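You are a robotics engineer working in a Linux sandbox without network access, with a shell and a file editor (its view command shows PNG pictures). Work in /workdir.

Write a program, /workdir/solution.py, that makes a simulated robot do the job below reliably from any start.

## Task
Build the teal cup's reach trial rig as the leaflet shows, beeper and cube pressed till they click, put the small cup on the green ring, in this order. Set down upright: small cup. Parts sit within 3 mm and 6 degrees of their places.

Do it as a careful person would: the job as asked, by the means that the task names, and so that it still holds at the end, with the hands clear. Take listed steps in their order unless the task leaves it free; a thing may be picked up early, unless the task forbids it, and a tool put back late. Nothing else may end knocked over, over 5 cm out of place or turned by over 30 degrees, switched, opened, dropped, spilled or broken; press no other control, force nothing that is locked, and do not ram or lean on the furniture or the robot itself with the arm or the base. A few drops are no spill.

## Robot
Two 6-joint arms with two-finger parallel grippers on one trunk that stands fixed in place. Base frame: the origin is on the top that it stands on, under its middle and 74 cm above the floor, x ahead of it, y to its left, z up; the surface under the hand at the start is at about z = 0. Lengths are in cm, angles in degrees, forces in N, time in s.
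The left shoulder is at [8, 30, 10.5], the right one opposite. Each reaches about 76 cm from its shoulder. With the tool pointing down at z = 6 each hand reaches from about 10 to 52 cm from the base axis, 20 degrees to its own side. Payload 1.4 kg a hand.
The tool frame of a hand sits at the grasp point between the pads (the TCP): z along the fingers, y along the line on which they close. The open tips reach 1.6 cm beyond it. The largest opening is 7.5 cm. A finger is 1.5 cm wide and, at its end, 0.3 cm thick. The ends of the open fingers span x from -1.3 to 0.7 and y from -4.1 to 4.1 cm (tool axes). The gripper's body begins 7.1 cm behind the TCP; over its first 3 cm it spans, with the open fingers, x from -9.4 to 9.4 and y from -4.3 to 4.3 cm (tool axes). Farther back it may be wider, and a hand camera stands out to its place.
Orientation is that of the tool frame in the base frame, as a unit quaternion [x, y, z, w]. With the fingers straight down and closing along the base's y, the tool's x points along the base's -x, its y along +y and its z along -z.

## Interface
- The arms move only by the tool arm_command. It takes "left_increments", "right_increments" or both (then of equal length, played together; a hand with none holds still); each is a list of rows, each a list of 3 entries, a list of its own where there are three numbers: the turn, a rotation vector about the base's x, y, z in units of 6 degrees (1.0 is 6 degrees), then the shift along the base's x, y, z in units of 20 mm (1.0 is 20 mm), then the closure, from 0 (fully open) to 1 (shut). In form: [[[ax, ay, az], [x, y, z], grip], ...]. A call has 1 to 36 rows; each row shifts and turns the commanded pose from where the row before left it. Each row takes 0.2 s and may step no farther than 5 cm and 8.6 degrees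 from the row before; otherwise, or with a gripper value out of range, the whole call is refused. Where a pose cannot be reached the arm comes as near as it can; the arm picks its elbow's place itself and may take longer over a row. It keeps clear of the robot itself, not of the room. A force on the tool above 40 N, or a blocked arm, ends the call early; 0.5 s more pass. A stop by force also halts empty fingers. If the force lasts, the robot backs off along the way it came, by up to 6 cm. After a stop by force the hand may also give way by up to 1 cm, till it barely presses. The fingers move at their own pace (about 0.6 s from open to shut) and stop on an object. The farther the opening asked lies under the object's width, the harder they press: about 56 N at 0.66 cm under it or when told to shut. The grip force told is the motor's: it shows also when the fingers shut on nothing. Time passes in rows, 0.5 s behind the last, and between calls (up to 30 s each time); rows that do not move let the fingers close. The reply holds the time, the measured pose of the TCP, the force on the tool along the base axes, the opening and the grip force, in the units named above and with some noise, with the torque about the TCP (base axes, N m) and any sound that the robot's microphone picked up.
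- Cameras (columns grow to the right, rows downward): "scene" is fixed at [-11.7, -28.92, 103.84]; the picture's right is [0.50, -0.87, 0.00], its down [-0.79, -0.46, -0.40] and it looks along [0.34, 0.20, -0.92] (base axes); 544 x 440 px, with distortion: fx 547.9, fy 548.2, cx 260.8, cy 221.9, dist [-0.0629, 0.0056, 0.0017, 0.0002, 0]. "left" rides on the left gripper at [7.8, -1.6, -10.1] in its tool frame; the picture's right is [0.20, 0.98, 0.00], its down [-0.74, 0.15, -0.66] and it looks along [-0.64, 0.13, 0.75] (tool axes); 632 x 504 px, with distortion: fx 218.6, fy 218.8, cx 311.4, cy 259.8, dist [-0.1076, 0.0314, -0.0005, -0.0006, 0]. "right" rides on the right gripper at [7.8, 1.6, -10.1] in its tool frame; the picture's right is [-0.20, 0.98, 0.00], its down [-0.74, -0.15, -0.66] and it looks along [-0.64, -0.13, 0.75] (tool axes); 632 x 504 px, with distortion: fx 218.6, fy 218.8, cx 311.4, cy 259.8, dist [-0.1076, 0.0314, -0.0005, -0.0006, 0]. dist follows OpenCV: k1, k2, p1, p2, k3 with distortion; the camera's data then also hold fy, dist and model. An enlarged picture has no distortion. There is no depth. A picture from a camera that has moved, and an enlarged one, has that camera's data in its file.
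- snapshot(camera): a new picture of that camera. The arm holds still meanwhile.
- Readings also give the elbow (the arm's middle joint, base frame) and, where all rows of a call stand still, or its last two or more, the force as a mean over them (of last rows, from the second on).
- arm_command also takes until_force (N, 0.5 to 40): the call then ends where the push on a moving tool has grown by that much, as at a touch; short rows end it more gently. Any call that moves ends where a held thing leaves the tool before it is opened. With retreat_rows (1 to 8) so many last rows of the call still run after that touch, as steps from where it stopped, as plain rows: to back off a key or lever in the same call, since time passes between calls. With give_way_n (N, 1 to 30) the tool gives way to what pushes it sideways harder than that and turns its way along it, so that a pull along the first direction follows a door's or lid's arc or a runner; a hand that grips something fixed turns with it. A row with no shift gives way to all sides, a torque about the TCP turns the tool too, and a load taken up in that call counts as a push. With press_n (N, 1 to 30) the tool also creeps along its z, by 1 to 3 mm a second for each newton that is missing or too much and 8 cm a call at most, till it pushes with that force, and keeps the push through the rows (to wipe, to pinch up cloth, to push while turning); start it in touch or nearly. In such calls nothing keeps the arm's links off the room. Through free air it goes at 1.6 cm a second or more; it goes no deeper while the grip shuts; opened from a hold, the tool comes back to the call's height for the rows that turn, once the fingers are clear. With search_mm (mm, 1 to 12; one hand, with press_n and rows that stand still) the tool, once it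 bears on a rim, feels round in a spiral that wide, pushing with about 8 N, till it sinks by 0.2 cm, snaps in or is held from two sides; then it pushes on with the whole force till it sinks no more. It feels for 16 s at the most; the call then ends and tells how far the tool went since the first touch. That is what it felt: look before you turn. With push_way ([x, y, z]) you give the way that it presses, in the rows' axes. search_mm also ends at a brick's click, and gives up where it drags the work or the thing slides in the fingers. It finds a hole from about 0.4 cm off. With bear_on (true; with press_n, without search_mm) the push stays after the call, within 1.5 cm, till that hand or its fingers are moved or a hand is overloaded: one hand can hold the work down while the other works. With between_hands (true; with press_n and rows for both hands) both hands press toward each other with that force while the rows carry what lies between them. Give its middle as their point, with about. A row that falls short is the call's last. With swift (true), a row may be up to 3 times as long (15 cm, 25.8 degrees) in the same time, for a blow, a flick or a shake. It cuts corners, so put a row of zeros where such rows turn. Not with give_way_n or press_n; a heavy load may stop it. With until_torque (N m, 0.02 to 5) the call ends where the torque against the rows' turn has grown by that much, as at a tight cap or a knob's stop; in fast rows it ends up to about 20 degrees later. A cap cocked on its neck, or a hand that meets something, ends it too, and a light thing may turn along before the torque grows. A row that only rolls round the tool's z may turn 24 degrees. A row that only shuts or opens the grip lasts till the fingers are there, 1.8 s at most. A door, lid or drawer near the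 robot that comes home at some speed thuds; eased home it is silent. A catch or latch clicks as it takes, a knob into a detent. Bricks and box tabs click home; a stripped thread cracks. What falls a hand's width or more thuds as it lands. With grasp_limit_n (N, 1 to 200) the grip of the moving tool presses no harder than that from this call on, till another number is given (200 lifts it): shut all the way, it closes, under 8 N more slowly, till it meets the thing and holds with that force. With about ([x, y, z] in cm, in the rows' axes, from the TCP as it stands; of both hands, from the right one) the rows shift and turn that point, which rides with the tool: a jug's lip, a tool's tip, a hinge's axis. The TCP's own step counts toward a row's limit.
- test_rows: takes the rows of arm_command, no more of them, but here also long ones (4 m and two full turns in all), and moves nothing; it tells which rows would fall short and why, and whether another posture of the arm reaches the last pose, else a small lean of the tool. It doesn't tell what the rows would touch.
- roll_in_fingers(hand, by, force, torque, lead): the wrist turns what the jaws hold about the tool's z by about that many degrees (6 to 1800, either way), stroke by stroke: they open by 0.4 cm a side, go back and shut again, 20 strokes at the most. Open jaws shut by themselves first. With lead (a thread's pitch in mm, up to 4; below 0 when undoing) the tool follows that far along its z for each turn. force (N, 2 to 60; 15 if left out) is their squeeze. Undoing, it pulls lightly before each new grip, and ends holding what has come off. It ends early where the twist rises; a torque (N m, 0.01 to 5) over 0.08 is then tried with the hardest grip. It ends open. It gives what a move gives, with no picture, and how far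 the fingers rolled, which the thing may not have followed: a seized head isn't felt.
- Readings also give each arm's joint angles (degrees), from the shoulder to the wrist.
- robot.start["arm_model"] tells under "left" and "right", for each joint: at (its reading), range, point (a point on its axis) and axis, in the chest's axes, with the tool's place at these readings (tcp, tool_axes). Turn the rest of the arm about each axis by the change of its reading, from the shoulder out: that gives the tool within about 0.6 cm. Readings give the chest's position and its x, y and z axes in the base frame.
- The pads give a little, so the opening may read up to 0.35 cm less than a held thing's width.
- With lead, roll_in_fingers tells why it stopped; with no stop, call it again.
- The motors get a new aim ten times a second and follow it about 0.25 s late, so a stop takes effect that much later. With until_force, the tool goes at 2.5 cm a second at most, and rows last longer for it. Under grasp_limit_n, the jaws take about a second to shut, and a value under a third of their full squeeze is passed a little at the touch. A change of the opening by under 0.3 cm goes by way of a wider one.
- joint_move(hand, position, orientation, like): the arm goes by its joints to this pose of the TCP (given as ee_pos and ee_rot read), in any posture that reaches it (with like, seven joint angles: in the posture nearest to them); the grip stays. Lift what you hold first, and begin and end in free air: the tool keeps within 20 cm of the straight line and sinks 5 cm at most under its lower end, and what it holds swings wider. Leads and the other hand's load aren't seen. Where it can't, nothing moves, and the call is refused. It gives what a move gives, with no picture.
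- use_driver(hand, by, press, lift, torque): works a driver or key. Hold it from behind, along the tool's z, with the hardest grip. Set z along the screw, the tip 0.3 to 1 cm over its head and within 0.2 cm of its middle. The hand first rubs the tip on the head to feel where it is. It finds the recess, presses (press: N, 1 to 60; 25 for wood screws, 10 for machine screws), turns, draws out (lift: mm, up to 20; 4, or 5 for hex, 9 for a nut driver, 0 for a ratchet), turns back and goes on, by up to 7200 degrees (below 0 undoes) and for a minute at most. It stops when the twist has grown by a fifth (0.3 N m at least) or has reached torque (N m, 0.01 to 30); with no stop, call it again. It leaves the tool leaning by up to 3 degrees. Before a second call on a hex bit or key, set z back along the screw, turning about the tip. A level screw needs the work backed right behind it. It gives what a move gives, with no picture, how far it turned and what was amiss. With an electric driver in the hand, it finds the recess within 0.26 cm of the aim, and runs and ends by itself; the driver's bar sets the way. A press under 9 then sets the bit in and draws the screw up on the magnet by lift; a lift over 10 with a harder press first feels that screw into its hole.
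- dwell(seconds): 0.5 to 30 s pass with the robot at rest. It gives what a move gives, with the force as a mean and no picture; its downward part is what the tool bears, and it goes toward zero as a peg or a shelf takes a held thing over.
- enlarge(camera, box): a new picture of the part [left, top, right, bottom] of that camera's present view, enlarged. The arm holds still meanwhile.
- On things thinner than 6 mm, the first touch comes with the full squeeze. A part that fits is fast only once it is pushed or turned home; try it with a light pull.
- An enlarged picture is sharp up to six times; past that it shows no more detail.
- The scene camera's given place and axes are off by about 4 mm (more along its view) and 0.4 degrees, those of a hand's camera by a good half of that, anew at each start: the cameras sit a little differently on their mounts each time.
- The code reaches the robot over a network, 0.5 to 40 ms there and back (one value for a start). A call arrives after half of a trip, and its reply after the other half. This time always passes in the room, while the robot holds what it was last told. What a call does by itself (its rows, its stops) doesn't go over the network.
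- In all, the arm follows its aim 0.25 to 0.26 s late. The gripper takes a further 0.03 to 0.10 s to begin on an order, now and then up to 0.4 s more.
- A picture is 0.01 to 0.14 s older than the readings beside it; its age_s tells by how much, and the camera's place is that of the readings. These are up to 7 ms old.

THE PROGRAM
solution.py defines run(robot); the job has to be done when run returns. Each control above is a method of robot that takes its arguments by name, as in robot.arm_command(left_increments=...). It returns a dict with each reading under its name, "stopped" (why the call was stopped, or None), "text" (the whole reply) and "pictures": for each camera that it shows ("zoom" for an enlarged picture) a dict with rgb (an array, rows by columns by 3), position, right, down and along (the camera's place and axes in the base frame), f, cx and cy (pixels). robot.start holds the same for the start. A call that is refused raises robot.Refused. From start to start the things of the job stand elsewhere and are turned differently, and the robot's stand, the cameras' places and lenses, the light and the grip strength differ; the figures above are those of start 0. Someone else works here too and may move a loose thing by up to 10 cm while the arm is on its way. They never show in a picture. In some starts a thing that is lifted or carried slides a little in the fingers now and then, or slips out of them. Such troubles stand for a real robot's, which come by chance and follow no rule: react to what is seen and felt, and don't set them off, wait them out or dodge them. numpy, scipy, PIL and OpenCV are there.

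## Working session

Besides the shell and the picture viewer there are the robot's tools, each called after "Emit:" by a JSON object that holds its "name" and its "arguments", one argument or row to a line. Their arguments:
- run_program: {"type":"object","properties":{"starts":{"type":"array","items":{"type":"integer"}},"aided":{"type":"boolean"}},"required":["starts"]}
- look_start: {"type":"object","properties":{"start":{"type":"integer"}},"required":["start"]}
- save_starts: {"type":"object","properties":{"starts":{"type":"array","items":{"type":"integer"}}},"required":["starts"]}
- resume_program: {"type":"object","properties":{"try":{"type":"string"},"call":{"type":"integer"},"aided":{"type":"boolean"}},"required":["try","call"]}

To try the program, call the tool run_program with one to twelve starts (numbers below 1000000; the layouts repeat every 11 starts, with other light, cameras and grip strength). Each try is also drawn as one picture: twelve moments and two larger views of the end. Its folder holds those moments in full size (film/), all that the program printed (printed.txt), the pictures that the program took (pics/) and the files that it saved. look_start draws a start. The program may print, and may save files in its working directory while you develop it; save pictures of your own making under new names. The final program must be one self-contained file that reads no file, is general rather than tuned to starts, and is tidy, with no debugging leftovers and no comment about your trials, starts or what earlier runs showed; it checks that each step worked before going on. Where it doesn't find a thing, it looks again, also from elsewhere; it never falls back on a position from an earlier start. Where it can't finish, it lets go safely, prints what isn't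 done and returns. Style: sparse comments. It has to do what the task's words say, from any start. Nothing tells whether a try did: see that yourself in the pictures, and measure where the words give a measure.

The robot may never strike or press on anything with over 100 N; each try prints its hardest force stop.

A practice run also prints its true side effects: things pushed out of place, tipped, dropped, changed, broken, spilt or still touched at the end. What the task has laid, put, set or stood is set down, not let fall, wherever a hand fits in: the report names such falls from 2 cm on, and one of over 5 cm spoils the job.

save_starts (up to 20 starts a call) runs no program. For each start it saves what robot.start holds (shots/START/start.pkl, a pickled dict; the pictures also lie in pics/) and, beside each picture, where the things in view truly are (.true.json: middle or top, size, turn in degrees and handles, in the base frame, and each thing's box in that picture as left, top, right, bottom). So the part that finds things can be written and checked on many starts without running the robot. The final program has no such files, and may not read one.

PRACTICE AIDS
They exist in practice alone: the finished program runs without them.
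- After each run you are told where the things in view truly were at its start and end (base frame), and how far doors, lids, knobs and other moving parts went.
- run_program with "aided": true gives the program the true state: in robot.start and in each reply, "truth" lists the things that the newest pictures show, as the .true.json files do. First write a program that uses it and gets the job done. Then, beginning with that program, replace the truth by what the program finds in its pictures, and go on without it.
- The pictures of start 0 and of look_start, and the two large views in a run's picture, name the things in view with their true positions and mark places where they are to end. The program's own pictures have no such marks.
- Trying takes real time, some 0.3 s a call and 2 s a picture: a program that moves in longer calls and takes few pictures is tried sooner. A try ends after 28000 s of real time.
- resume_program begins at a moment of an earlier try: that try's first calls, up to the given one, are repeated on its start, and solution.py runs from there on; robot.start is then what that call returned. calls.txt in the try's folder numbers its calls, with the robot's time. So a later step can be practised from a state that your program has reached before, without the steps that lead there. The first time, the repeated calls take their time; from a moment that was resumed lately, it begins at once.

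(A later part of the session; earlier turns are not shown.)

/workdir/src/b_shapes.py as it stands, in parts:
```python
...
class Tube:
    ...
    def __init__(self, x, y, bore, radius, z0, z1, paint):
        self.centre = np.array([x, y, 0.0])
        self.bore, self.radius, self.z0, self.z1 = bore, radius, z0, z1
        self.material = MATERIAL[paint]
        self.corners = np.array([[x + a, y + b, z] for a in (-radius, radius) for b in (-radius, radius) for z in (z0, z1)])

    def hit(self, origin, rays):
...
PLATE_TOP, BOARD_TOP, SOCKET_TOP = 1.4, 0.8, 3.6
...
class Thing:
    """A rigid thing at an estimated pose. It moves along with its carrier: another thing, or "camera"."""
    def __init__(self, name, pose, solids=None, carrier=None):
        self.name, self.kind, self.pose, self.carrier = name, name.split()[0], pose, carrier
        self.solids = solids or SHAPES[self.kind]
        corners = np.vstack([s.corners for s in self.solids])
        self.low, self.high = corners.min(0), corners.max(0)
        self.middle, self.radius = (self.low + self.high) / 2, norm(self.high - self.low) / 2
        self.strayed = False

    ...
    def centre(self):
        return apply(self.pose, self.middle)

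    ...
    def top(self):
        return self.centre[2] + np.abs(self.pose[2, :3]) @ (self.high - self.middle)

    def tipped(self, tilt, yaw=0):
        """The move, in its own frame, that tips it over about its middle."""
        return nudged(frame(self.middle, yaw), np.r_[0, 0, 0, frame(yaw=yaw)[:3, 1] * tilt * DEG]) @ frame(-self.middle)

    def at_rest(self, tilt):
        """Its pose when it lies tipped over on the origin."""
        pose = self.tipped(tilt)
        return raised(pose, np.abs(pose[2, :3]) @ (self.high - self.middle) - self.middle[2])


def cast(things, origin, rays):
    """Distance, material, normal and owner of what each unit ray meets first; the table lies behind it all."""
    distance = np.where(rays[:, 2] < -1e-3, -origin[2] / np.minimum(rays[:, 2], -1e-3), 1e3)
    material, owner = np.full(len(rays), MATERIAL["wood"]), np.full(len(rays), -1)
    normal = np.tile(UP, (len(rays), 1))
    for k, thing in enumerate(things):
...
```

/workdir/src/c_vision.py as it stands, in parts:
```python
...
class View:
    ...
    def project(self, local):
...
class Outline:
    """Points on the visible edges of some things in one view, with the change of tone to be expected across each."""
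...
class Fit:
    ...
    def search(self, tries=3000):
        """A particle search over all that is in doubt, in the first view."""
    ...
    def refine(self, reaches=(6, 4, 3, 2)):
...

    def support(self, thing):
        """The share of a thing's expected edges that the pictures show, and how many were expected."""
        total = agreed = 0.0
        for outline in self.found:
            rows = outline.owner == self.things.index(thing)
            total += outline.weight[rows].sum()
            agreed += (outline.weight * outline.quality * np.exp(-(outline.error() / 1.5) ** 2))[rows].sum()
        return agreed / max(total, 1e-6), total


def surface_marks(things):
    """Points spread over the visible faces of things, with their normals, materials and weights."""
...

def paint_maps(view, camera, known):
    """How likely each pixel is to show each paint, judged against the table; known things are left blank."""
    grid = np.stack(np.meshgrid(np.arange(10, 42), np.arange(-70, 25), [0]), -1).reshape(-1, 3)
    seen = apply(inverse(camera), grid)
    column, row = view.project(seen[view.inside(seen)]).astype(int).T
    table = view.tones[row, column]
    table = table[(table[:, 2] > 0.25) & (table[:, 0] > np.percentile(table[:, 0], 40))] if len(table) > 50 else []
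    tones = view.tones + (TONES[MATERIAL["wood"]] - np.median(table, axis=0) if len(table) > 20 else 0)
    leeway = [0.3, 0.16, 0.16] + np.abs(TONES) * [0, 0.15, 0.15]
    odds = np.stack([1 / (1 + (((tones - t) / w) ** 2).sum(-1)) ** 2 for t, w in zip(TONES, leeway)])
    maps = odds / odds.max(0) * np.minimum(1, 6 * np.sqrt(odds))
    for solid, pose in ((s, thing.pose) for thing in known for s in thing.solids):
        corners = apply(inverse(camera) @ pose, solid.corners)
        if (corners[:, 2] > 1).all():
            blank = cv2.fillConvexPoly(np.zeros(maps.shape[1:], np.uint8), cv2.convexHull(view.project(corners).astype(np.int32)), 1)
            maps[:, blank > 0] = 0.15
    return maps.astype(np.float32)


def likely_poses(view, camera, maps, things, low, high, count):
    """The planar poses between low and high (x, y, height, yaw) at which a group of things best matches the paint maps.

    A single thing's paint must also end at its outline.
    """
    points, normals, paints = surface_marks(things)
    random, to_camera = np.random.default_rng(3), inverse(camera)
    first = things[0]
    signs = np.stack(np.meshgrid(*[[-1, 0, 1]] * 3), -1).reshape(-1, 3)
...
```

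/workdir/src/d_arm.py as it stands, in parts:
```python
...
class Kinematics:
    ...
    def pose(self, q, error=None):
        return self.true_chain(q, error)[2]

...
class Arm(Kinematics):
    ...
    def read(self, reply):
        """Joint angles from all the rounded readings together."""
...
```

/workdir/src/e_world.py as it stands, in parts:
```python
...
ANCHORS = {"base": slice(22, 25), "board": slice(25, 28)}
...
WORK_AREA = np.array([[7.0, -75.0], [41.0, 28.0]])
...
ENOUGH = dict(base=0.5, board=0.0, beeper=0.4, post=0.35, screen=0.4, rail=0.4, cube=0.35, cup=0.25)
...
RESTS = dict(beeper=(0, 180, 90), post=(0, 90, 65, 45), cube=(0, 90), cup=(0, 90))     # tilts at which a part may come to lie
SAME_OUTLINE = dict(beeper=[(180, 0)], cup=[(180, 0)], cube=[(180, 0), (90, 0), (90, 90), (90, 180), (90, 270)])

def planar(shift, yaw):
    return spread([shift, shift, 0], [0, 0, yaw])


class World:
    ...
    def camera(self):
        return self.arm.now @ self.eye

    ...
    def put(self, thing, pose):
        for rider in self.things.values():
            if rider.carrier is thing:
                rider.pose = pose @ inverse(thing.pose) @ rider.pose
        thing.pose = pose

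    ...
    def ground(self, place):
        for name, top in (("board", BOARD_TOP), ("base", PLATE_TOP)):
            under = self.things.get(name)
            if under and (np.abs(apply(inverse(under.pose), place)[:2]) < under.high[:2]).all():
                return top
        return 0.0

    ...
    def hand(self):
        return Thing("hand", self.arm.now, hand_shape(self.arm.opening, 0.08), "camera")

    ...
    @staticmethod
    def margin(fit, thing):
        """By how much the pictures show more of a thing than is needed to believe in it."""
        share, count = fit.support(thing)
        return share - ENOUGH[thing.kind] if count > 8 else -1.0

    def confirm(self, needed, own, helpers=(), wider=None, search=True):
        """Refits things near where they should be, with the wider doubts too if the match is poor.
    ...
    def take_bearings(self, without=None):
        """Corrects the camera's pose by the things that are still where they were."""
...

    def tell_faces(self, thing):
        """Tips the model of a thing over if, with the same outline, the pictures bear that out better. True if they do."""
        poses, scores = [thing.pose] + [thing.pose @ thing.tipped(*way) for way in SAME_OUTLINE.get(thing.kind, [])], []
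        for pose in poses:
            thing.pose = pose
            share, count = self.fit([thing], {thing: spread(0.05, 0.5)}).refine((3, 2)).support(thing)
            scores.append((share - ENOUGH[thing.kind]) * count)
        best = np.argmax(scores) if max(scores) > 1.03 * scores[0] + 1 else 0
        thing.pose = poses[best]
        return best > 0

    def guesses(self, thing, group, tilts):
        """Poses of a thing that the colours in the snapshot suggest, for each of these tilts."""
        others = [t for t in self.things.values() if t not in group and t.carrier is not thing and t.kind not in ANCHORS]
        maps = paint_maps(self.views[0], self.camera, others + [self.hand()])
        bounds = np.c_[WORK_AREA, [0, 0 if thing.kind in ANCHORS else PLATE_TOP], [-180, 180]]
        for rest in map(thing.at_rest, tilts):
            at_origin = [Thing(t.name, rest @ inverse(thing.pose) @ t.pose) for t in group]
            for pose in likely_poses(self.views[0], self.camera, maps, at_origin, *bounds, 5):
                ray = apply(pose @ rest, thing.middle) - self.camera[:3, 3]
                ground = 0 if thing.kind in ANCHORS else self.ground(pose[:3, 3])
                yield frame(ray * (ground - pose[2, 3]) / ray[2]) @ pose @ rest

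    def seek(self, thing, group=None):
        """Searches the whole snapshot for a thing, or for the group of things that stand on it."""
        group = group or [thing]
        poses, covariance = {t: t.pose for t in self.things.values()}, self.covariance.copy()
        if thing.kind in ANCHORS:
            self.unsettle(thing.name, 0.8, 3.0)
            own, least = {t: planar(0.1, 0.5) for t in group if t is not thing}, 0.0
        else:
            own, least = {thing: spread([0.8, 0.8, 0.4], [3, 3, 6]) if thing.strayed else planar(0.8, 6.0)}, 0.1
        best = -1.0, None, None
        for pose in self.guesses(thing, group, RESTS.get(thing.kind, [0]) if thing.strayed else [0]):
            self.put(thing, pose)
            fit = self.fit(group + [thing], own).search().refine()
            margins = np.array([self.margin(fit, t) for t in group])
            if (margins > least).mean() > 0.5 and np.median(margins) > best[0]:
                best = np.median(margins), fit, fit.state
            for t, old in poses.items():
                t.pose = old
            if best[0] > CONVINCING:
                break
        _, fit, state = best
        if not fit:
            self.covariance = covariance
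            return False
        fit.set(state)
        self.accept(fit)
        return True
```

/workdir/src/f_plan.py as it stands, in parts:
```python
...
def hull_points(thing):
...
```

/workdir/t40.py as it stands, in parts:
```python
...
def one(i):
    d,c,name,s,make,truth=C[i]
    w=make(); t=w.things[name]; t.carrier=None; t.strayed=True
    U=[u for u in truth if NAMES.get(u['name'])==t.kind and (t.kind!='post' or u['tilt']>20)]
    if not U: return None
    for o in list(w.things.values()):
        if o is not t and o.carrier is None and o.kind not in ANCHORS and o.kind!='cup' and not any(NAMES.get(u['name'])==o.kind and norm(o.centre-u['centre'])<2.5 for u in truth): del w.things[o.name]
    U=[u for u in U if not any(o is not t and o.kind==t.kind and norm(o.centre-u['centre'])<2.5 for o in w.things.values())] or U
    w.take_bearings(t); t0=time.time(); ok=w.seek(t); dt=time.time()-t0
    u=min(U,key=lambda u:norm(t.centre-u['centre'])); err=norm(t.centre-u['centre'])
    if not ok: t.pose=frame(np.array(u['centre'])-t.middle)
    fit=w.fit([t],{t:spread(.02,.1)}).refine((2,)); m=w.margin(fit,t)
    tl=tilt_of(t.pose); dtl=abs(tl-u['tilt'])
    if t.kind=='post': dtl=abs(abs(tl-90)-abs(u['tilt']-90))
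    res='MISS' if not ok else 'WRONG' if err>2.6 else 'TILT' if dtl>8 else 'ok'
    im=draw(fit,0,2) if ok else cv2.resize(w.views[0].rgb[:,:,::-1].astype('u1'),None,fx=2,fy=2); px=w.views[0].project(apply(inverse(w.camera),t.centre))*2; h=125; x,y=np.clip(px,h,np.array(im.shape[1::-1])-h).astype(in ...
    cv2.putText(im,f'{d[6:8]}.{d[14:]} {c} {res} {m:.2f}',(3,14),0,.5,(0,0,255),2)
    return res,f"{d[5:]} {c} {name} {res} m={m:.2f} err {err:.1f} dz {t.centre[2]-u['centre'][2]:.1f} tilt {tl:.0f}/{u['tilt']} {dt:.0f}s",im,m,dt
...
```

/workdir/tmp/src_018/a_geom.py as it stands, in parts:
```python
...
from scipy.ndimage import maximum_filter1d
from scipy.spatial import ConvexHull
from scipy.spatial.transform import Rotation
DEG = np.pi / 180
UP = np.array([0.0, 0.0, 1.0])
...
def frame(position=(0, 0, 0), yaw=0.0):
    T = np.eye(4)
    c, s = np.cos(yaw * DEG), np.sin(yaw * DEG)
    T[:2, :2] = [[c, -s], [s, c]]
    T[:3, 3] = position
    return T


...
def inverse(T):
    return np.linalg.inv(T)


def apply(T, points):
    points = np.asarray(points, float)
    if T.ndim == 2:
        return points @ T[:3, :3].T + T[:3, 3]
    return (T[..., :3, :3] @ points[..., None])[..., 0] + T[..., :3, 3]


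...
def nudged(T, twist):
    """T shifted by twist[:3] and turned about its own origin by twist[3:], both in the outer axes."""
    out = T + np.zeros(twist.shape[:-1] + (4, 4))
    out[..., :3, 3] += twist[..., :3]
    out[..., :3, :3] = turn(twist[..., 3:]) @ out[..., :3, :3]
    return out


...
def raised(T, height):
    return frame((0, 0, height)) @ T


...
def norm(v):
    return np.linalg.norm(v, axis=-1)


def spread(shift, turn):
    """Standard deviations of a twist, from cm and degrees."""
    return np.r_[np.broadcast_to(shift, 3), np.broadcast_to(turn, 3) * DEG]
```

```bash
cd /workdir && cp -r src tmp/src_024 && python3 - <<'E'
p='src/c_vision.py'; s=open(p).read()
a=s.index('def likely_poses')
s=s[:a]+'''def surroundings(pixels, gap):
    """Points all round stacks of pixels, that far outside their convex hulls."""
    angles = np.arange(12) * np.pi / 6
    ways = np.c_[np.cos(angles), np.sin(angles)].astype(np.float32)
    extremes = np.take_along_axis(pixels, (pixels @ ways.T).argmax(1)[..., None], 1) + gap[:, None, None] * ways
    return (extremes + np.roll(extremes, 1, axis=1)) / 2


def likely_poses(view, camera, maps, things, low, high, count):
    """Scored moves between low and high (x, y, height, two tilts, yaw) that best match a group of things to the paint maps.

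    A single thing's paint must also end at its outline.
    """
    points, normals, paints = surface_marks(things)
    random, first, n = np.random.default_rng(3), things[0], len(points)
    marks = np.vstack([points, apply(first.pose, first.corners)]).astype(np.float32)
    kinds = (paints[:, None] == np.unique(paints)).astype(np.float32)
    any_paint = maps[np.unique(paints)].max(0)

    def moves(states):
        turned = nudged(np.eye(4), states * [0, 0, 0, 0, 0, DEG])
        return nudged(turned @ frame(first.centre), states * [1, 1, 1, DEG, DEG, 0]) @ frame(-first.centre)

    def cells(pixels):
        return tuple(np.clip(pixels, 0, view.size - 1).astype(int).T[::-1].swapaxes(1, 2))

    def score(states):
        poses = (inverse(camera) @ moves(states)).astype(np.float32)
        turned = np.swapaxes(poses[:, :3, :3], 1, 2)
        seen = marks @ turned + poses[:, None, :3, 3]
        pixels, inside = view.project(seen), view.inside(seen, 1)
        facing = np.clip(-3 * (normals.astype(np.float32) @ turned * seen[:, :n]).sum(-1) / norm(seen[:, :n]), 0, 1)
        match = np.where(inside[:, :n], maps[(paints, *cells(pixels[:, :n]))], 0.15) * facing
        weight = 1 / (facing @ kinds + 6)
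        total = (match @ kinds * weight).sum(1) / ((facing @ kinds * weight).sum(1) + 0.1)
        if len(things) == 1:
            around = surroundings(pixels[:, n:], 1.5 + 0.25 * view.focal[0] / norm(seen[:, 0]))
            total *= 1 - 0.6 * any_paint[cells(around)].mean(1)
        return total

    states = random.uniform(low * [1, 1, 1, 0, 0, 1], high * [1, 1, 1, 0, 0, 1], (int(np.prod(high[:2] - low[:2]) * 8), 6))
    scores = np.concatenate([score(part) for part in np.array_split(states, 8)])
    for step in (1.2, 0.8, 0.5, 0.3, 0.3, 0.2, 0.15):
        best = np.argsort(-scores)[:300]
        tried = np.clip(states[best, None] + random.normal(size=(len(best), 12, 6)) * step * [1, 1, 0, 8, 8, 15], low, high)
        tried[:, 0] = states[best]
        results = (score(tried.reshape(-1, 6)) - 1e-4 * norm(tried[..., 3:5]).ravel() ** 2).reshape(len(best), -1)
        states, scores = tried[np.arange(len(best)), results.argmax(1)], results.max(1)
    chosen = []
    for k in np.argsort(-scores):
        if len(chosen) < count and scores[k] > 0.25 and all(norm(states[k, :2] - states[j, :2]) > 2 for j in chosen):
            chosen.append(k)
    return zip(scores[chosen], moves(states[chosen]))
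'''
open(p,'w').write(s)

p='src/b_shapes.py'; s=open(p).read()
s=s.replace('''        self.corners = np.array([[x + a, y + b, z] for a in (-radius, radius) for b in (-radius, radius) for z in (z0, z1)])
''','''        angles = np.arange(12) * np.pi / 6
        self.corners = np.array([[x + radius * np.cos(a), y + radius * np.sin(a), z] for a in angles for z in (z0, z1)])
''')
s=s.replace('''        corners = np.vstack([s.corners for s in self.solids])
        self.low, self.high = corners.min(0), corners.max(0)
''','''        corners = np.vstack([s.corners for s in self.solids])
        self.corners, self.low, self.high = corners[ConvexHull(corners).vertices], corners.min(0), corners.max(0)
''')
s=s.replace('''        return self.centre[2] + np.abs(self.pose[2, :3]) @ (self.high - self.middle)
''','''        return apply(self.pose, self.corners)[:, 2].max()
''')
s=s.replace('''        return raised(pose, np.abs(pose[2, :3]) @ (self.high - self.middle) - self.middle[2])
''','''        return raised(pose, -apply(pose, self.corners)[:, 2].min())
''')
open(p,'w').write(s)

p='src/e_world.py'; s=open(p).read()
a=s.index('    def guesses'); b=s.index('    def seek')
s=s[:a]+'''    def guesses(self, thing, group):
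        """Poses of a thing that the colours in the snapshot suggest, the likeliest first."""
        others = [t for t in self.things.values() if t not in group and t.carrier is not thing and t.kind not in ANCHORS]
        maps, found = paint_maps(self.views[0], self.camera, others + [self.hand()]), []
        height, tilt = PLATE_TOP * (thing.kind not in ANCHORS), 22 * thing.strayed
        bounds = np.c_[WORK_AREA, [0, height], [-tilt, tilt], [-tilt, tilt], [-180, 180]]
        for rest in map(thing.at_rest, RESTS.get(thing.kind, [0]) if thing.strayed else [0]):
            at_origin = [Thing(t.name, rest @ inverse(thing.pose) @ t.pose) for t in group]
            for score, move in likely_poses(self.views[0], self.camera, maps, at_origin, *bounds, 5):
                corners = apply(move @ rest, thing.corners)
                ray = corners.mean(0) - self.camera[:3, 3]
                sink = min(corner[2] - self.ground(corner) * (height > 0) for corner in corners)
                found.append((score, frame(-ray * sink / ray[2]) @ move @ rest))
        return [pose for _, pose in sorted(found, key=lambda pair: -pair[0])[:8]]

'''+s[b:]
s=s.replace("self.guesses(thing, group, RESTS.get(thing.kind, [0]) if thing.strayed else [0])","self.guesses(thing, group)")
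s=s.replace("spread([0.8, 0.8, 0.4], [3, 3, 6]) if thing.strayed","spread([0.6, 0.6, 0.4], [5, 5, 7]) if thing.strayed")
open(p,'w').write(s)
E
sed -i 's/w=make(); t=w.things\[name\];/w=make(); w.held=None; t=w.things[name];/' t40.py
for k in beeper cube post cup; do OMP_NUM_THREADS=1 python3 t40.py $k; cp tmp/m.png tmp/m_$k.png; done
```

```text
022_start6 24 beeper TILT m=0.39 err 0.6 dz 0.1 tilt 178/161 10s
022_start6 26 beeper TILT m=0.36 err 0.5 dz 0.1 tilt 178/161 11s
022_start6 28 beeper TILT m=0.32 err 0.5 dz 0.2 tilt 179/161 11s
023_start2 26 beeper TILT m=0.51 err 0.6 dz 0.2 tilt 170/0 10s
024_start9 26 beeper TILT m=0.19 err 0.7 dz -0.4 tilt 179/14 10s
024_start9 28 beeper TILT m=0.43 err 0.5 dz 0.1 tilt 171/14 10s
{'ok': 27, 'TILT': 6, 'WRONG': 0, 'MISS': 0} margins ok [0.32 0.35 0.41 0.42 0.42 0.43 0.44 0.48 0.49 0.5  0.51 0.51 0.51 0.51 0.52 0.53 0.54 0.54 0.55 0.55 0.56 0.56 0.57 0.57 0.57 0.57 0.57] time 10.709263664303403
023_start1 38 cube TILT m=0.52 err 0.4 dz -0.3 tilt 5/96 9s
023_start1 40 cube MISS m=-1.00 err 25.3 dz 0.0 tilt 0/96 9s
023_start1 42 cube TILT m=0.22 err 0.5 dz -0.2 tilt 86/96 9s
023_start2 48 cube MISS m=-1.00 err 25.4 dz 0.0 tilt 0/85 8s
023_start5 45 cube TILT m=0.41 err 0.7 dz 0.1 tilt 17/95 7s
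023_start5 47 cube MISS m=-1.00 err 26.0 dz 0.0 tilt 0/95 8s
023_start5 49 cube TILT m=0.43 err 1.1 dz -0.3 tilt 3/95 7s
024_start1 50 cube TILT m=0.40 err 0.8 dz 0.7 tilt 22/0 7s
024_start1 54 cube TILT m=0.43 err 0.4 dz 0.3 tilt 12/0 7s
024_start2 51 cube WRONG m=0.30 err 7.8 dz 0.2 tilt 16/81 7s
024_start2 55 cube TILT m=0.22 err 0.7 dz -0.2 tilt 89/81 8s
024_start5 43 cube MISS m=-0.22 err 0.8 dz 0.0 tilt 0/0 8s
024_start5 45 cube MISS m=-0.14 err 1.4 dz 0.0 tilt 0/0 9s
024_start7 50 cube WRONG m=0.12 err 6.1 dz 0.3 tilt 6/90 9s
024_start7 52 cube WRONG m=0.21 err 8.0 dz 0.1 tilt 7/90 7s
024_start9 50 cube TILT m=0.15 err 1.1 dz -0.5 tilt 88/105 8s
024_start9 52 cube MISS m=-0.24 err 2.1 dz 0.0 tilt 0/105 9s
{'ok': 7, 'TILT': 8, 'WRONG': 3, 'MISS': 6} margins ok [0.2  0.23 0.29 0.35 0.48 0.51 0.52] time 7.886209487915039
023_start7 102 post 1 MISS m=-0.34 err 6.9 dz 0.0 tilt 0/85 8s
023_start7 106 post 1 MISS m=-0.30 err 4.0 dz -0.0 tilt 0/85 8s
024_start1 104 post 1 MISS m=-0.23 err 7.9 dz -0.0 tilt 0/90 8s
024_start1 106 post 1 MISS m=-0.28 err 7.9 dz 0.0 tilt 0/90 8s
024_start1 108 post 1 MISS m=-0.15 err 2.8 dz -0.0 tilt 0/90 11s
024_start2 77 post 2 MISS m=-0.27 err 10.5 dz -0.0 tilt 0/90 10s
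024_start2 99 post 1 TILT m=0.44 err 1.6 dz 0.8 tilt 99/90 8s
024_start5 66 post 2 MISS m=-0.27 err 8.0 dz 0.0 tilt 0/92 10s
024_start5 68 post 2 MISS m=-0.25 err 8.0 dz -0.0 tilt 0/92 9s
024_start5 70 post 2 MISS m=-0.29 err 2.5 dz -0.0 tilt 0/92 9s
024_start7 74 post 2 MISS m=-0.24 err 6.9 dz -0.0 tilt 0/85 9s
024_start7 76 post 2 MISS m=-0.21 err 6.9 dz 0.0 tilt 0/85 8s
024_start7 78 post 2 MISS m=-0.22 err 3.8 dz -0.0 tilt 0/85 8s
024_start7 98 post 1 MISS m=-0.33 err 10.0 dz -0.0 tilt 0/90 8s
024_start7 100 post 1 MISS m=-0.35 err 10.0 dz -0.0 tilt 0/90 9s
024_start7 102 post 1 MISS m=-0.35 err 4.5 dz 0.0 tilt 0/90 8s
024_start9 73 post 2 TILT m=0.11 err 0.8 dz 0.7 tilt 107/90 8s
024_start9 75 post 2 MISS m=-0.27 err 3.7 dz -0.0 tilt 0/90 8s
024_start9 95 post 1 MISS m=-0.33 err 10.2 dz 0.0 tilt 0/98 7s
024_start9 97 post 1 MISS m=-0.31 err 10.2 dz 0.0 tilt 0/98 8s
{'ok': 13, 'TILT': 2, 'WRONG': 0, 'MISS': 18} margins ok [0.08 0.17 0.19 0.2  0.21 0.22 0.23 0.25 0.27 0.27 0.39 0.47 0.53] time 8.27003507903128
024_start2 125 cup MISS m=-0.23 err 4.2 dz 0.0 tilt 0/15 9s
024_start2 127 cup MISS m=-0.18 err 4.2 dz 0.0 tilt 0/15 9s
024_start2 129 cup MISS m=-0.23 err 0.8 dz -0.0 tilt 0/15 8s
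{'ok': 9, 'TILT': 0, 'WRONG': 0, 'MISS': 3} margins ok [0.22 0.29 0.35 0.38 0.38 0.38 0.4  0.43 0.5 ] time 8.10249263048172
```

```bash
cd /workdir && python3 - <<'E'
p='src/c_vision.py'; s=open(p).read()
s=s.replace('''def paint_maps(view, camera, known):
    """How likely each pixel is to show each paint, judged against the table; known things are left blank."""''','''def paint_maps(view, camera, known, beneath):
    """How likely each pixel is to show each paint, judged against the table.

    Known things are left blank; those that may lie beneath others, only in their own paints.
    """''')
s=s.replace('''    for solid, pose in ((s, thing.pose) for thing in known for s in thing.solids):
        corners = apply(inverse(camera) @ pose, solid.corners)
        if (corners[:, 2] > 1).all():
            blank = cv2.fillConvexPoly(np.zeros(maps.shape[1:], np.uint8), cv2.convexHull(view.project(corners).astype(np.int32)), 1)
            maps[:, blank > 0] = 0.15
''','''    for thing, solid in ((thing, solid) for thing in known + beneath for solid in thing.solids):
        corners = apply(inverse(camera) @ thing.pose, solid.corners)
        if (corners[:, 2] > 1).all():
            for k in range(len(maps)) if thing in known else [solid.material]:
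                cv2.fillConvexPoly(maps[k], cv2.convexHull(view.project(corners).astype(np.int32)), 0.15)
''').replace('''    maps = odds / odds.max(0) * np.minimum(1, 6 * np.sqrt(odds))
''','''    maps = (odds / odds.max(0) * np.minimum(1, 6 * np.sqrt(odds))).astype(np.float32)
''').replace("    return maps.astype(np.float32)\n","    return maps\n")
s=s.replace("(int(np.prod(high[:2] - low[:2]) * 8), 6)","(20000, 6)")
open(p,'w').write(s)
p='src/e_world.py'; s=open(p).read()
s=s.replace('''    def guesses(self, thing, group):''','''    def guesses(self, thing, group, area):''')
s=s.replace('''        others = [t for t in self.things.values() if t not in group and t.carrier is not thing and t.kind not in ANCHORS]
        maps, found = paint_maps(self.views[0], self.camera, others + [self.hand()]), []
''','''        others = [t for t in self.things.values() if t not in group and thing not in (t, t.carrier)] + [self.hand()]
        flat = [t for t in others if t.kind in ANCHORS]
        maps, found = paint_maps(self.views[0], self.camera, [t for t in others if t not in flat], flat), []
''')
s=s.replace("np.c_[WORK_AREA, [0, height]","np.c_[area, [0, height]").replace("key=lambda pair: -pair[0])[:8]]","key=lambda pair: -pair[0])]")
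s=s.replace('''    def seek(self, thing, group=None):
        """Searches the whole snapshot for a thing, or for the group of things that stand on it."""
        group = group or [thing]
''','''    def seek(self, thing, group=None, reach=np.inf):
        """Searches the snapshot, within reach of its last place, for a thing or for the group of things that stand on it."""
        group, area = group or [thing], np.clip(thing.centre[:2] + [[-reach], [reach]], *WORK_AREA)
''').replace("self.guesses(thing, group)","self.guesses(thing, group, area)")
open(p,'w').write(s)
s=open('t40.py').read()
s=s.replace("w.take_bearings(t); t0=time.time(); ok=w.seek(t); dt=time.time()-t0","""t.pose=frame(np.array(U[0]['centre'])*[1,1,0]+np.random.default_rng(i).uniform(-6,6,3)*[1,1,0])
    w.take_bearings(t); t0=time.time(); ok=w.seek(t,reach=13); dt=time.time()-t0
    if ok and w.zooms:
        own={t:spread([.3,.3,.2],2)}; ok=w.confirm([t],own,[],{t:own[t]*3}); w.views.append(w.zooms[0]); w.confirm([t],{t:own[t]*.6},search=False); w.tell_faces(t); name+=' Z'""")
open('t40.py','w').write(s)
E
for k in beeper cube post cup; do OMP_NUM_THREADS=1 python3 t40.py $k; cp tmp/m.png tmp/m_$k.png; done
```

```text
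022_start6 24 beeper TILT m=0.39 err 0.5 dz 0.1 tilt 179/161 8s
022_start6 26 beeper TILT m=0.32 err 0.5 dz 0.1 tilt 179/161 8s
022_start6 28 beeper Z TILT m=0.03 err 0.5 dz 0.2 tilt 177/161 9s
023_start2 26 beeper TILT m=0.44 err 0.7 dz 0.3 tilt 166/0 9s
024_start9 26 beeper TILT m=0.17 err 0.5 dz -0.2 tilt 174/14 8s
{'ok': 28, 'TILT': 5, 'WRONG': 0, 'MISS': 0} margins ok [0.11 0.16 0.19 0.23 0.29 0.3  0.31 0.33 0.33 0.34 0.34 0.41 0.45 0.46 0.47 0.48 0.5  0.5  0.5  0.52 0.53 0.56 0.56 0.56 0.56 0.56 0.56 0.57] time 8.485506072188869
023_start1 38 cube TILT m=0.62 err 0.2 dz -0.1 tilt 9/96 6s
023_start1 40 cube WRONG m=0.21 err 5.9 dz -0.1 tilt 8/96 5s
023_start2 46 cube TILT m=0.42 err 0.4 dz 0.2 tilt 17/85 6s
023_start2 48 cube MISS m=-1.00 err 5.6 dz 0.0 tilt 0/85 5s
023_start2 50 cube Z TILT m=0.10 err 0.6 dz 0.1 tilt 13/85 6s
023_start5 45 cube TILT m=0.48 err 1.0 dz -0.3 tilt 3/95 6s
023_start5 47 cube MISS m=-1.00 err 5.3 dz 0.0 tilt 0/95 6s
023_start5 49 cube Z TILT m=0.49 err 0.9 dz -0.0 tilt 85/95 7s
024_start1 54 cube Z TILT m=0.22 err 0.4 dz 0.3 tilt 15/0 7s
024_start2 51 cube TILT m=0.49 err 0.4 dz -0.1 tilt 98/81 8s
024_start5 43 cube MISS m=-0.22 err 1.8 dz 0.0 tilt 0/0 9s
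024_start9 48 cube TILT m=0.33 err 1.3 dz 0.0 tilt 68/105 7s
024_start9 50 cube TILT m=0.32 err 1.2 dz -0.5 tilt 85/105 7s
{'ok': 11, 'TILT': 9, 'WRONG': 1, 'MISS': 3} margins ok [-0.12  0.1   0.19  0.2   0.21  0.27  0.31  0.38  0.39  0.46  0.53] time 7.018760502338409
024_start1 104 post 1 WRONG m=0.10 err 9.1 dz -0.6 tilt 95/90 12s
024_start1 106 post 1 TILT m=0.10 err 2.2 dz 0.9 tilt 61/90 12s
024_start1 108 post 1 Z WRONG m=0.34 err 9.2 dz -0.3 tilt 89/90 7s
024_start2 77 post 2 WRONG m=0.16 err 8.2 dz 1.3 tilt 90/90 12s
024_start2 103 post 1 Z WRONG m=0.23 err 12.3 dz 6.2 tilt 26/90 11s
024_start5 66 post 2 MISS m=-0.28 err 5.1 dz 0.0 tilt 0/92 11s
024_start5 68 post 2 MISS m=-0.25 err 2.8 dz -0.0 tilt 0/92 12s
024_start5 70 post 2 Z WRONG m=-0.02 err 3.3 dz -0.4 tilt 96/92 11s
{'ok': 25, 'TILT': 1, 'WRONG': 5, 'MISS': 2} margins ok [0.06 0.07 0.09 0.14 0.17 0.18 0.19 0.2  0.2  0.21 0.23 0.24 0.25 0.27 0.28 0.28 0.29 0.3  0.31 0.37 0.43 0.44 0.48 0.48 0.49] time 7.754264217434508
024_start2 125 cup MISS m=-0.23 err 5.9 dz 0.0 tilt 0/15 8s
024_start2 127 cup MISS m=-0.18 err 5.4 dz 0.0 tilt 0/15 8s
024_start2 129 cup MISS m=-0.23 err 5.3 dz -0.0 tilt 0/15 8s
{'ok': 9, 'TILT': 0, 'WRONG': 0, 'MISS': 3} margins ok [0.21 0.24 0.4  0.4  0.42 0.43 0.49 0.49 0.51] time 7.114703734715779
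```

```bash
cd /workdir && python3 - <<'E'
import cv2,numpy as np
a=cv2.imread('tmp/m_cube.png'); b=cv2.imread('tmp/m_post.png')
cv2.imwrite('tmp/m.png',a); cv2.imwrite('tmp/m2.png',b)
E
```

```text
(no output)
```

View /workdir/tmp/m.png

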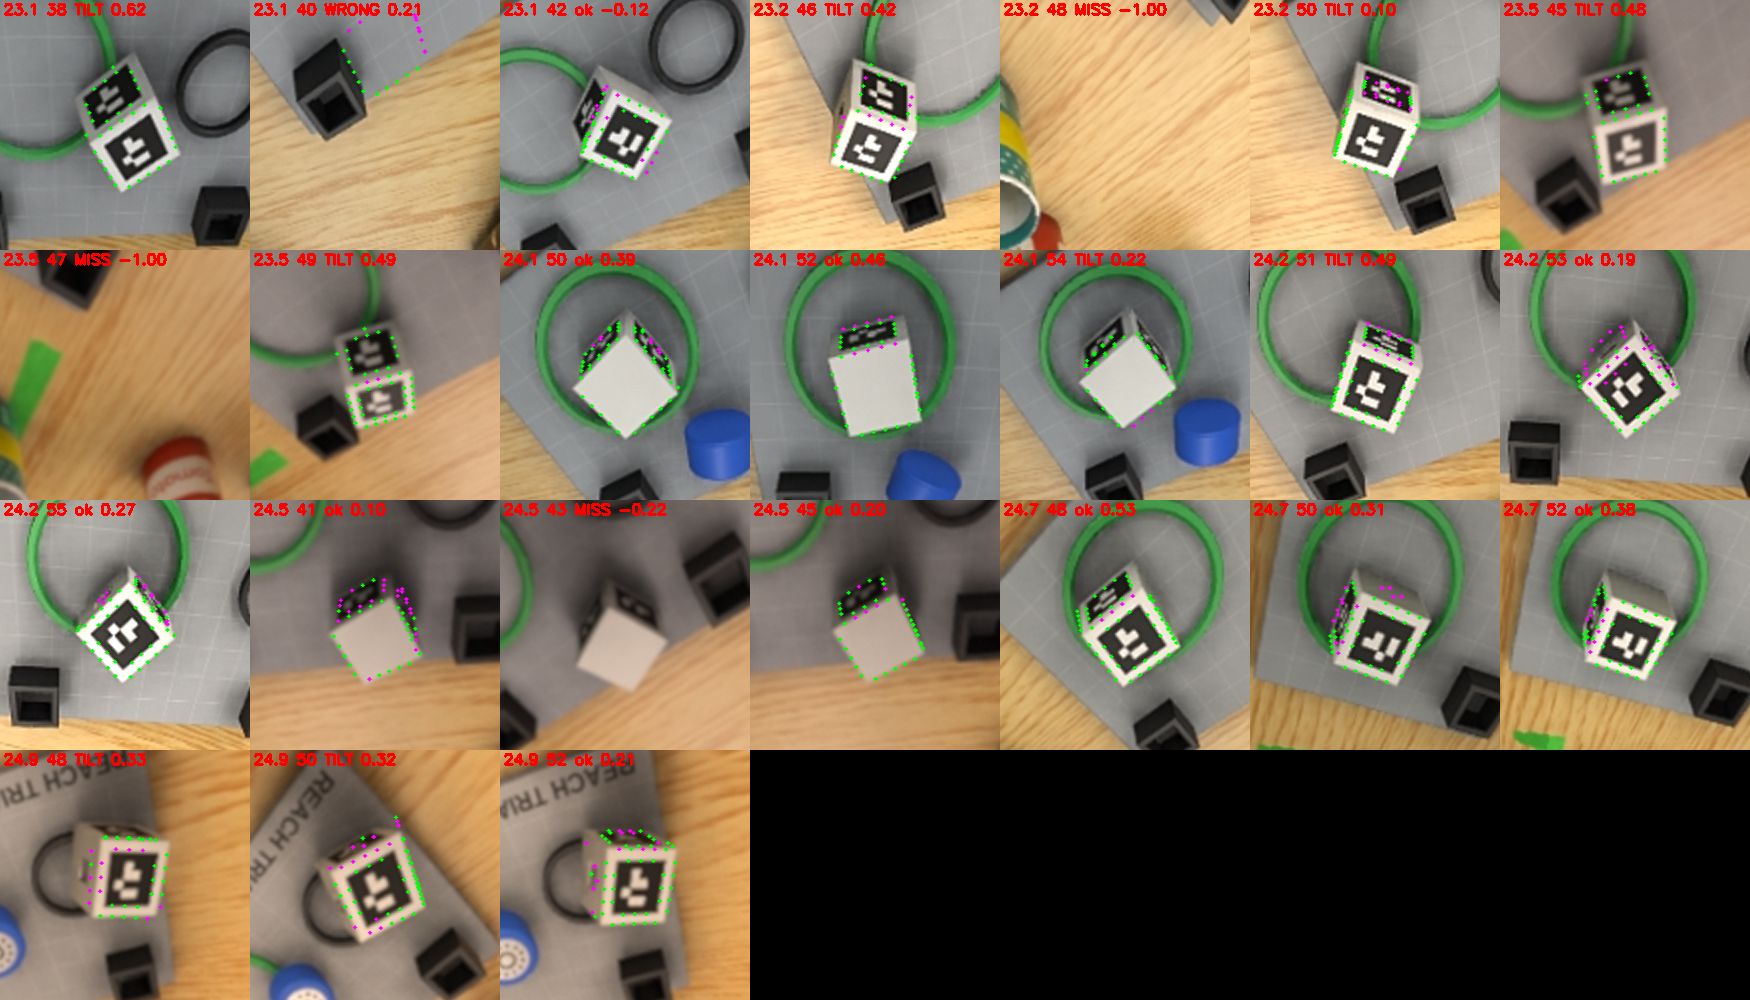

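View /workdir/tmp/m2.png

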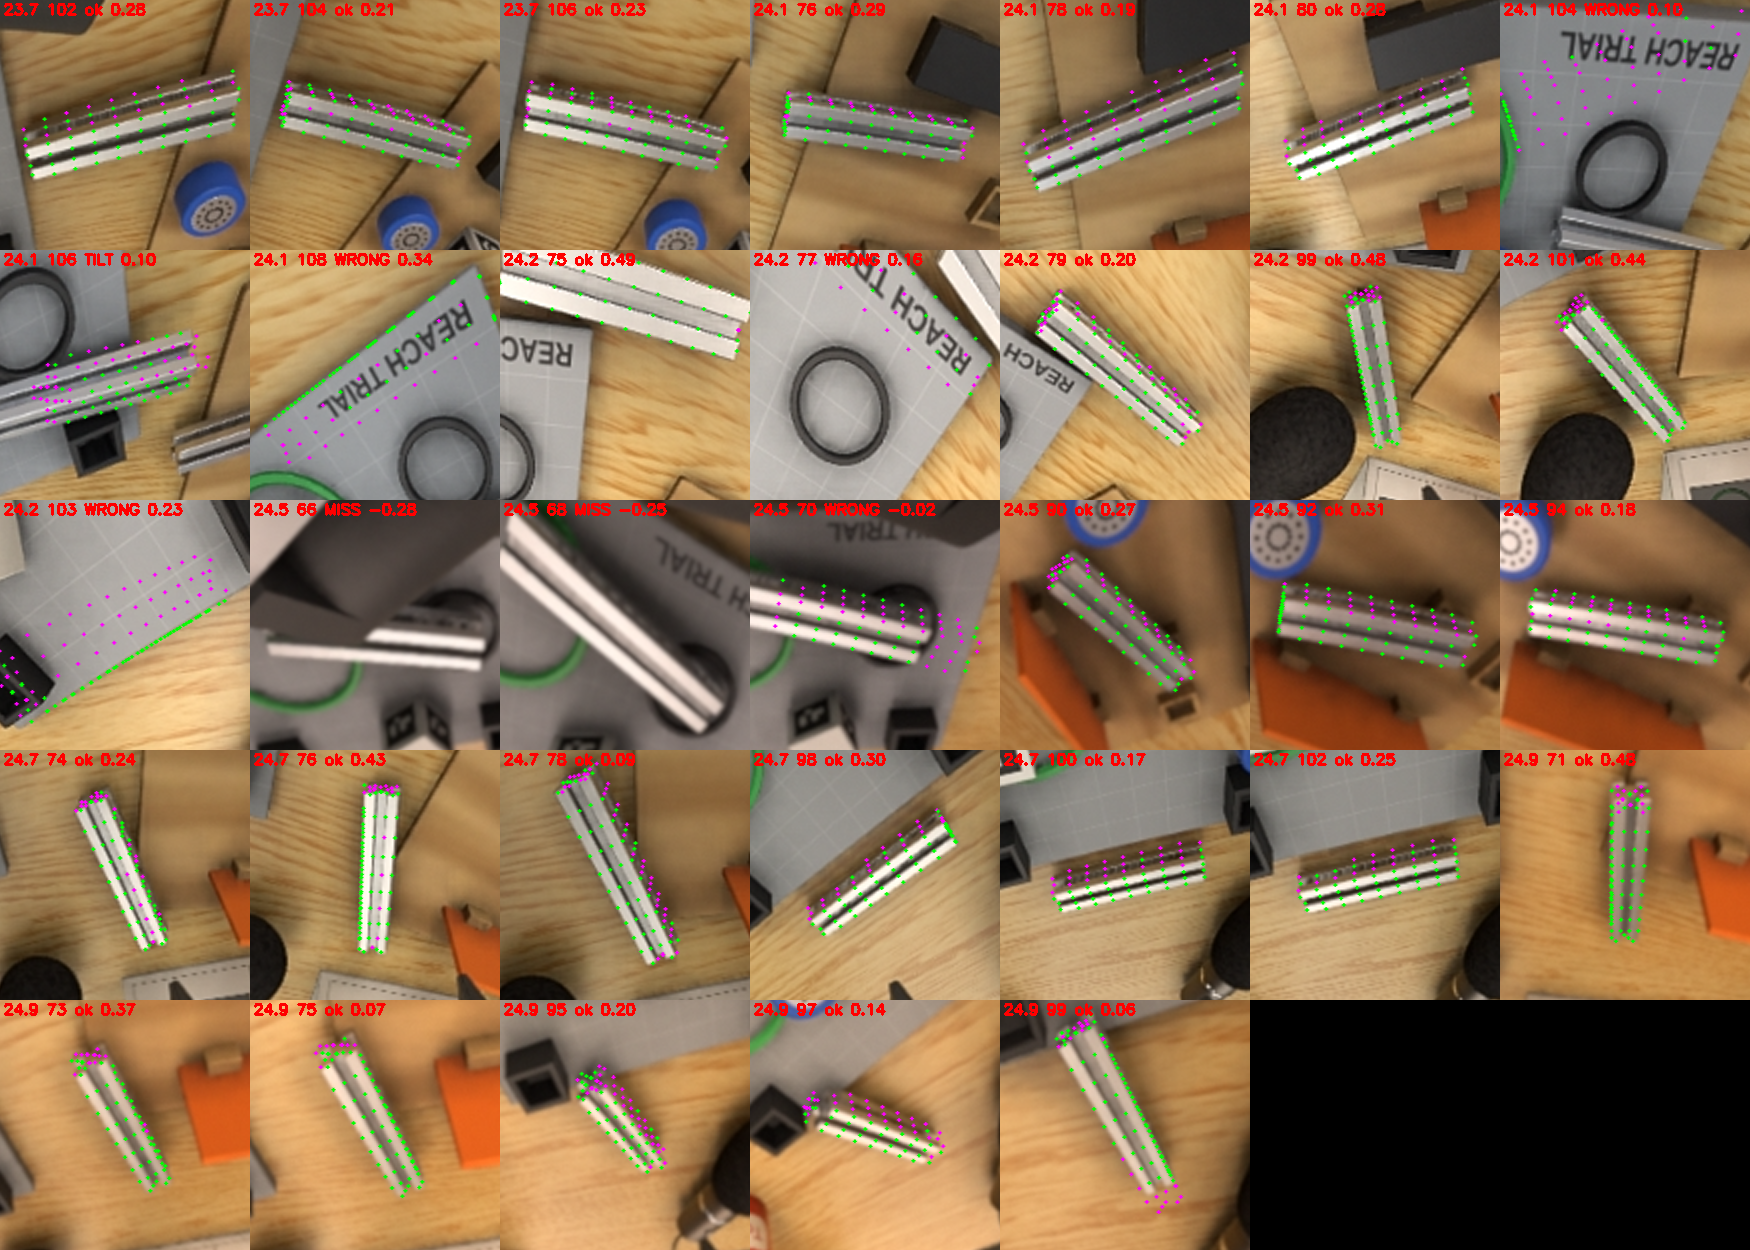

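```bash
cd /workdir && python3 - <<'E'
p='src/c_vision.py'; s=open(p).read()
s=s.replace('''    def support(self, thing):
        """The share of a thing's expected edges that the pictures show, and how many were expected."""
        total = agreed = 0.0
        for outline in self.found:
            rows = outline.owner == self.things.index(thing)
''','''    def support(self, thing, taken=None):
        """The share of a thing's expected edges that the pictures show, and how many were expected.

        Edges near the pixels in the tree taken don't count, since they would show without the thing too.
        """
        total = agreed = 0.0
        for outline in self.found:
            rows = outline.owner == self.things.index(thing)
            if taken:
                rows &= taken.query(outline.pixels)[0] > 3
''')
open(p,'w').write(s)
p='src/a_geom.py'; s=open(p).read()
s=s.replace("import ConvexHull","import ConvexHull, KDTree")
open(p,'w').write(s)
p='src/b_shapes.py'; s=open(p).read()
s=s.replace('''    def at_rest(self, tilt):
        """Its pose when it lies tipped over on the origin."""
        pose = self.tipped(tilt)
        return raised(pose, -apply(pose, self.corners)[:, 2].min())
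''','''    def at_rest(self, tilt):
        """Its pose when it lies tipped over on the origin."""
        pose = self.tipped(tilt)
        return raised(pose, -apply(pose, self.corners)[:, 2].min())

    def levelled(self):
        """Its pose, turned about its middle till one of its axes is upright."""
        axis = self.pose[:3, np.abs(self.pose[2, :3]).argmax()]
        return nudged(self.pose @ frame(self.middle), np.r_[0, 0, 0, np.cross(axis, UP) * np.sign(axis[2]) * (
            1 + (1 - axis[2] ** 2) / 6)]) @ frame(-self.middle)
''').replace('''        return nudged(self.pose @ frame(self.middle), np.r_[0, 0, 0, np.cross(axis, UP) * np.sign(axis[2]) * (
            1 + (1 - axis[2] ** 2) / 6)]) @ frame(-self.middle)
''','''        tilt = Rotation.align_vectors([UP * axis[2]], [axis])[0].as_rotvec()
        return nudged(self.pose @ frame(self.middle), np.r_[0, 0, 0, tilt]) @ frame(-self.middle)
''')
open(p,'w').write(s)
p='src/e_world.py'; s=open(p).read()
s=s.replace('''    def margin(fit, thing):
        """By how much the pictures show more of a thing than is needed to believe in it."""
        share, count = fit.support(thing)
''','''    def margin(fit, thing, taken=None):
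        """By how much the pictures show more of a thing than is needed to believe in it."""
        share, count = fit.support(thing, taken)
''')
a=s.index('    def tell_faces'); b=s.index('    def guesses')
s=s[:a]+'''    def grounded(self, thing, pose):
        """The pose at which a thing looks the same in the snapshot, and rests on what is beneath it."""
        ray = apply(pose, thing.middle) - self.camera[:3, 3]
        gap = min(point[2] - self.ground(point) for point in apply(pose, hull_points(thing)))
        return frame(-ray * gap / ray[2]) @ pose

    def tell_faces(self, thing):
        """Tries the other ways in which a thing may lie with much the same outline. True if another face is up."""
        options, results = [(thing.pose, 4.0), (self.grounded(thing, thing.levelled()), 0.5)], []
        for k, way in enumerate([(0, 0)] + SAME_OUTLINE.get(thing.kind, [])):
            for pose, tilt in options:
                thing.pose = pose @ thing.tipped(*way)
                doubt = about(thing.centre - thing.place) * spread([0.3, 0.3, 0.1 + tilt / 20], [tilt, tilt, 4])
                share, count = self.fit([thing], {thing: doubt}).search().refine().support(thing)
                results.append(((share - ENOUGH[thing.kind] + 0.02 * (k == 0) - 0.01 * tilt) * count, k > 0, thing.pose))
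        _, other, thing.pose = max(results, key=lambda result: result[0])
        return other

'''+s[b:]
s=s.replace('''                corners = apply(move @ rest, thing.corners)
                ray = corners.mean(0) - self.camera[:3, 3]
                sink = min(corner[2] - self.ground(corner) * (height > 0) for corner in corners)
                found.append((score, frame(-ray * sink / ray[2]) @ move @ rest))
''','''                found.append((score, self.grounded(thing, move @ rest) if height else move))
''')
s=s.replace('''            own, least = {thing: spread([0.6, 0.6, 0.4], [5, 5, 7]) if thing.strayed else planar(0.8, 6.0)}, 0.1
        best = -1.0, None, None
        for pose in self.guesses(thing, group, area):
            self.put(thing, pose)
''','''            own, least = {thing: spread([0.6, 0.6, 0.4], [5, 5, 7]) if thing.strayed else planar(0.8, 6.0)}, 0.1
        others = [t for t in poses if t not in group and thing not in (t, t.carrier)]
        taken = KDTree(Outline(self.views[0], self.camera, others, range(len(others)), 1.5).pixels) if thing.strayed else None
        best = -1.0, None, None
        for pose in self.guesses(thing, group, area, others):
            self.put(thing, pose)
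''').replace("self.margin(fit, t) for t in group","self.margin(fit, t, taken) for t in group")
s=s.replace('''    def guesses(self, thing, group, area):''','''    def guesses(self, thing, group, area, others):''')
s=s.replace('''        others = [t for t in self.things.values() if t not in group and thing not in (t, t.carrier)] + [self.hand()]
        flat = [t for t in others if t.kind in ANCHORS]
        maps, found = paint_maps(self.views[0], self.camera, [t for t in others if t not in flat], flat), []
''','''        flat = [t for t in others if t.kind in ANCHORS]
        maps, found = paint_maps(self.views[0], self.camera, [t for t in others if t not in flat] + [self.hand()], flat), []
''')
s=s.replace('''def planar(shift, yaw):
''','''def about(pivot):
    """Turns twists about a point, that far from a thing's origin, into twists about the origin."""
    return np.block([[np.eye(3), np.cross(pivot, np.eye(3)).T], [np.zeros((3, 3)), np.eye(3)]])


def planar(shift, yaw):
''')
s=s.replace('''            self.put(thing, pose)
            fit = self.fit(group + [thing], own)''','''            self.put(thing, pose)
            fit = self.fit(group + [thing], own)''')
open(p,'w').write(s)
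E
grep -n "own = {key" src/c_vision.py
```

```text
145:        own = {key: np.diag(m)[:, m > 0] if m.ndim == 1 else m for key, m in own.items()}
```

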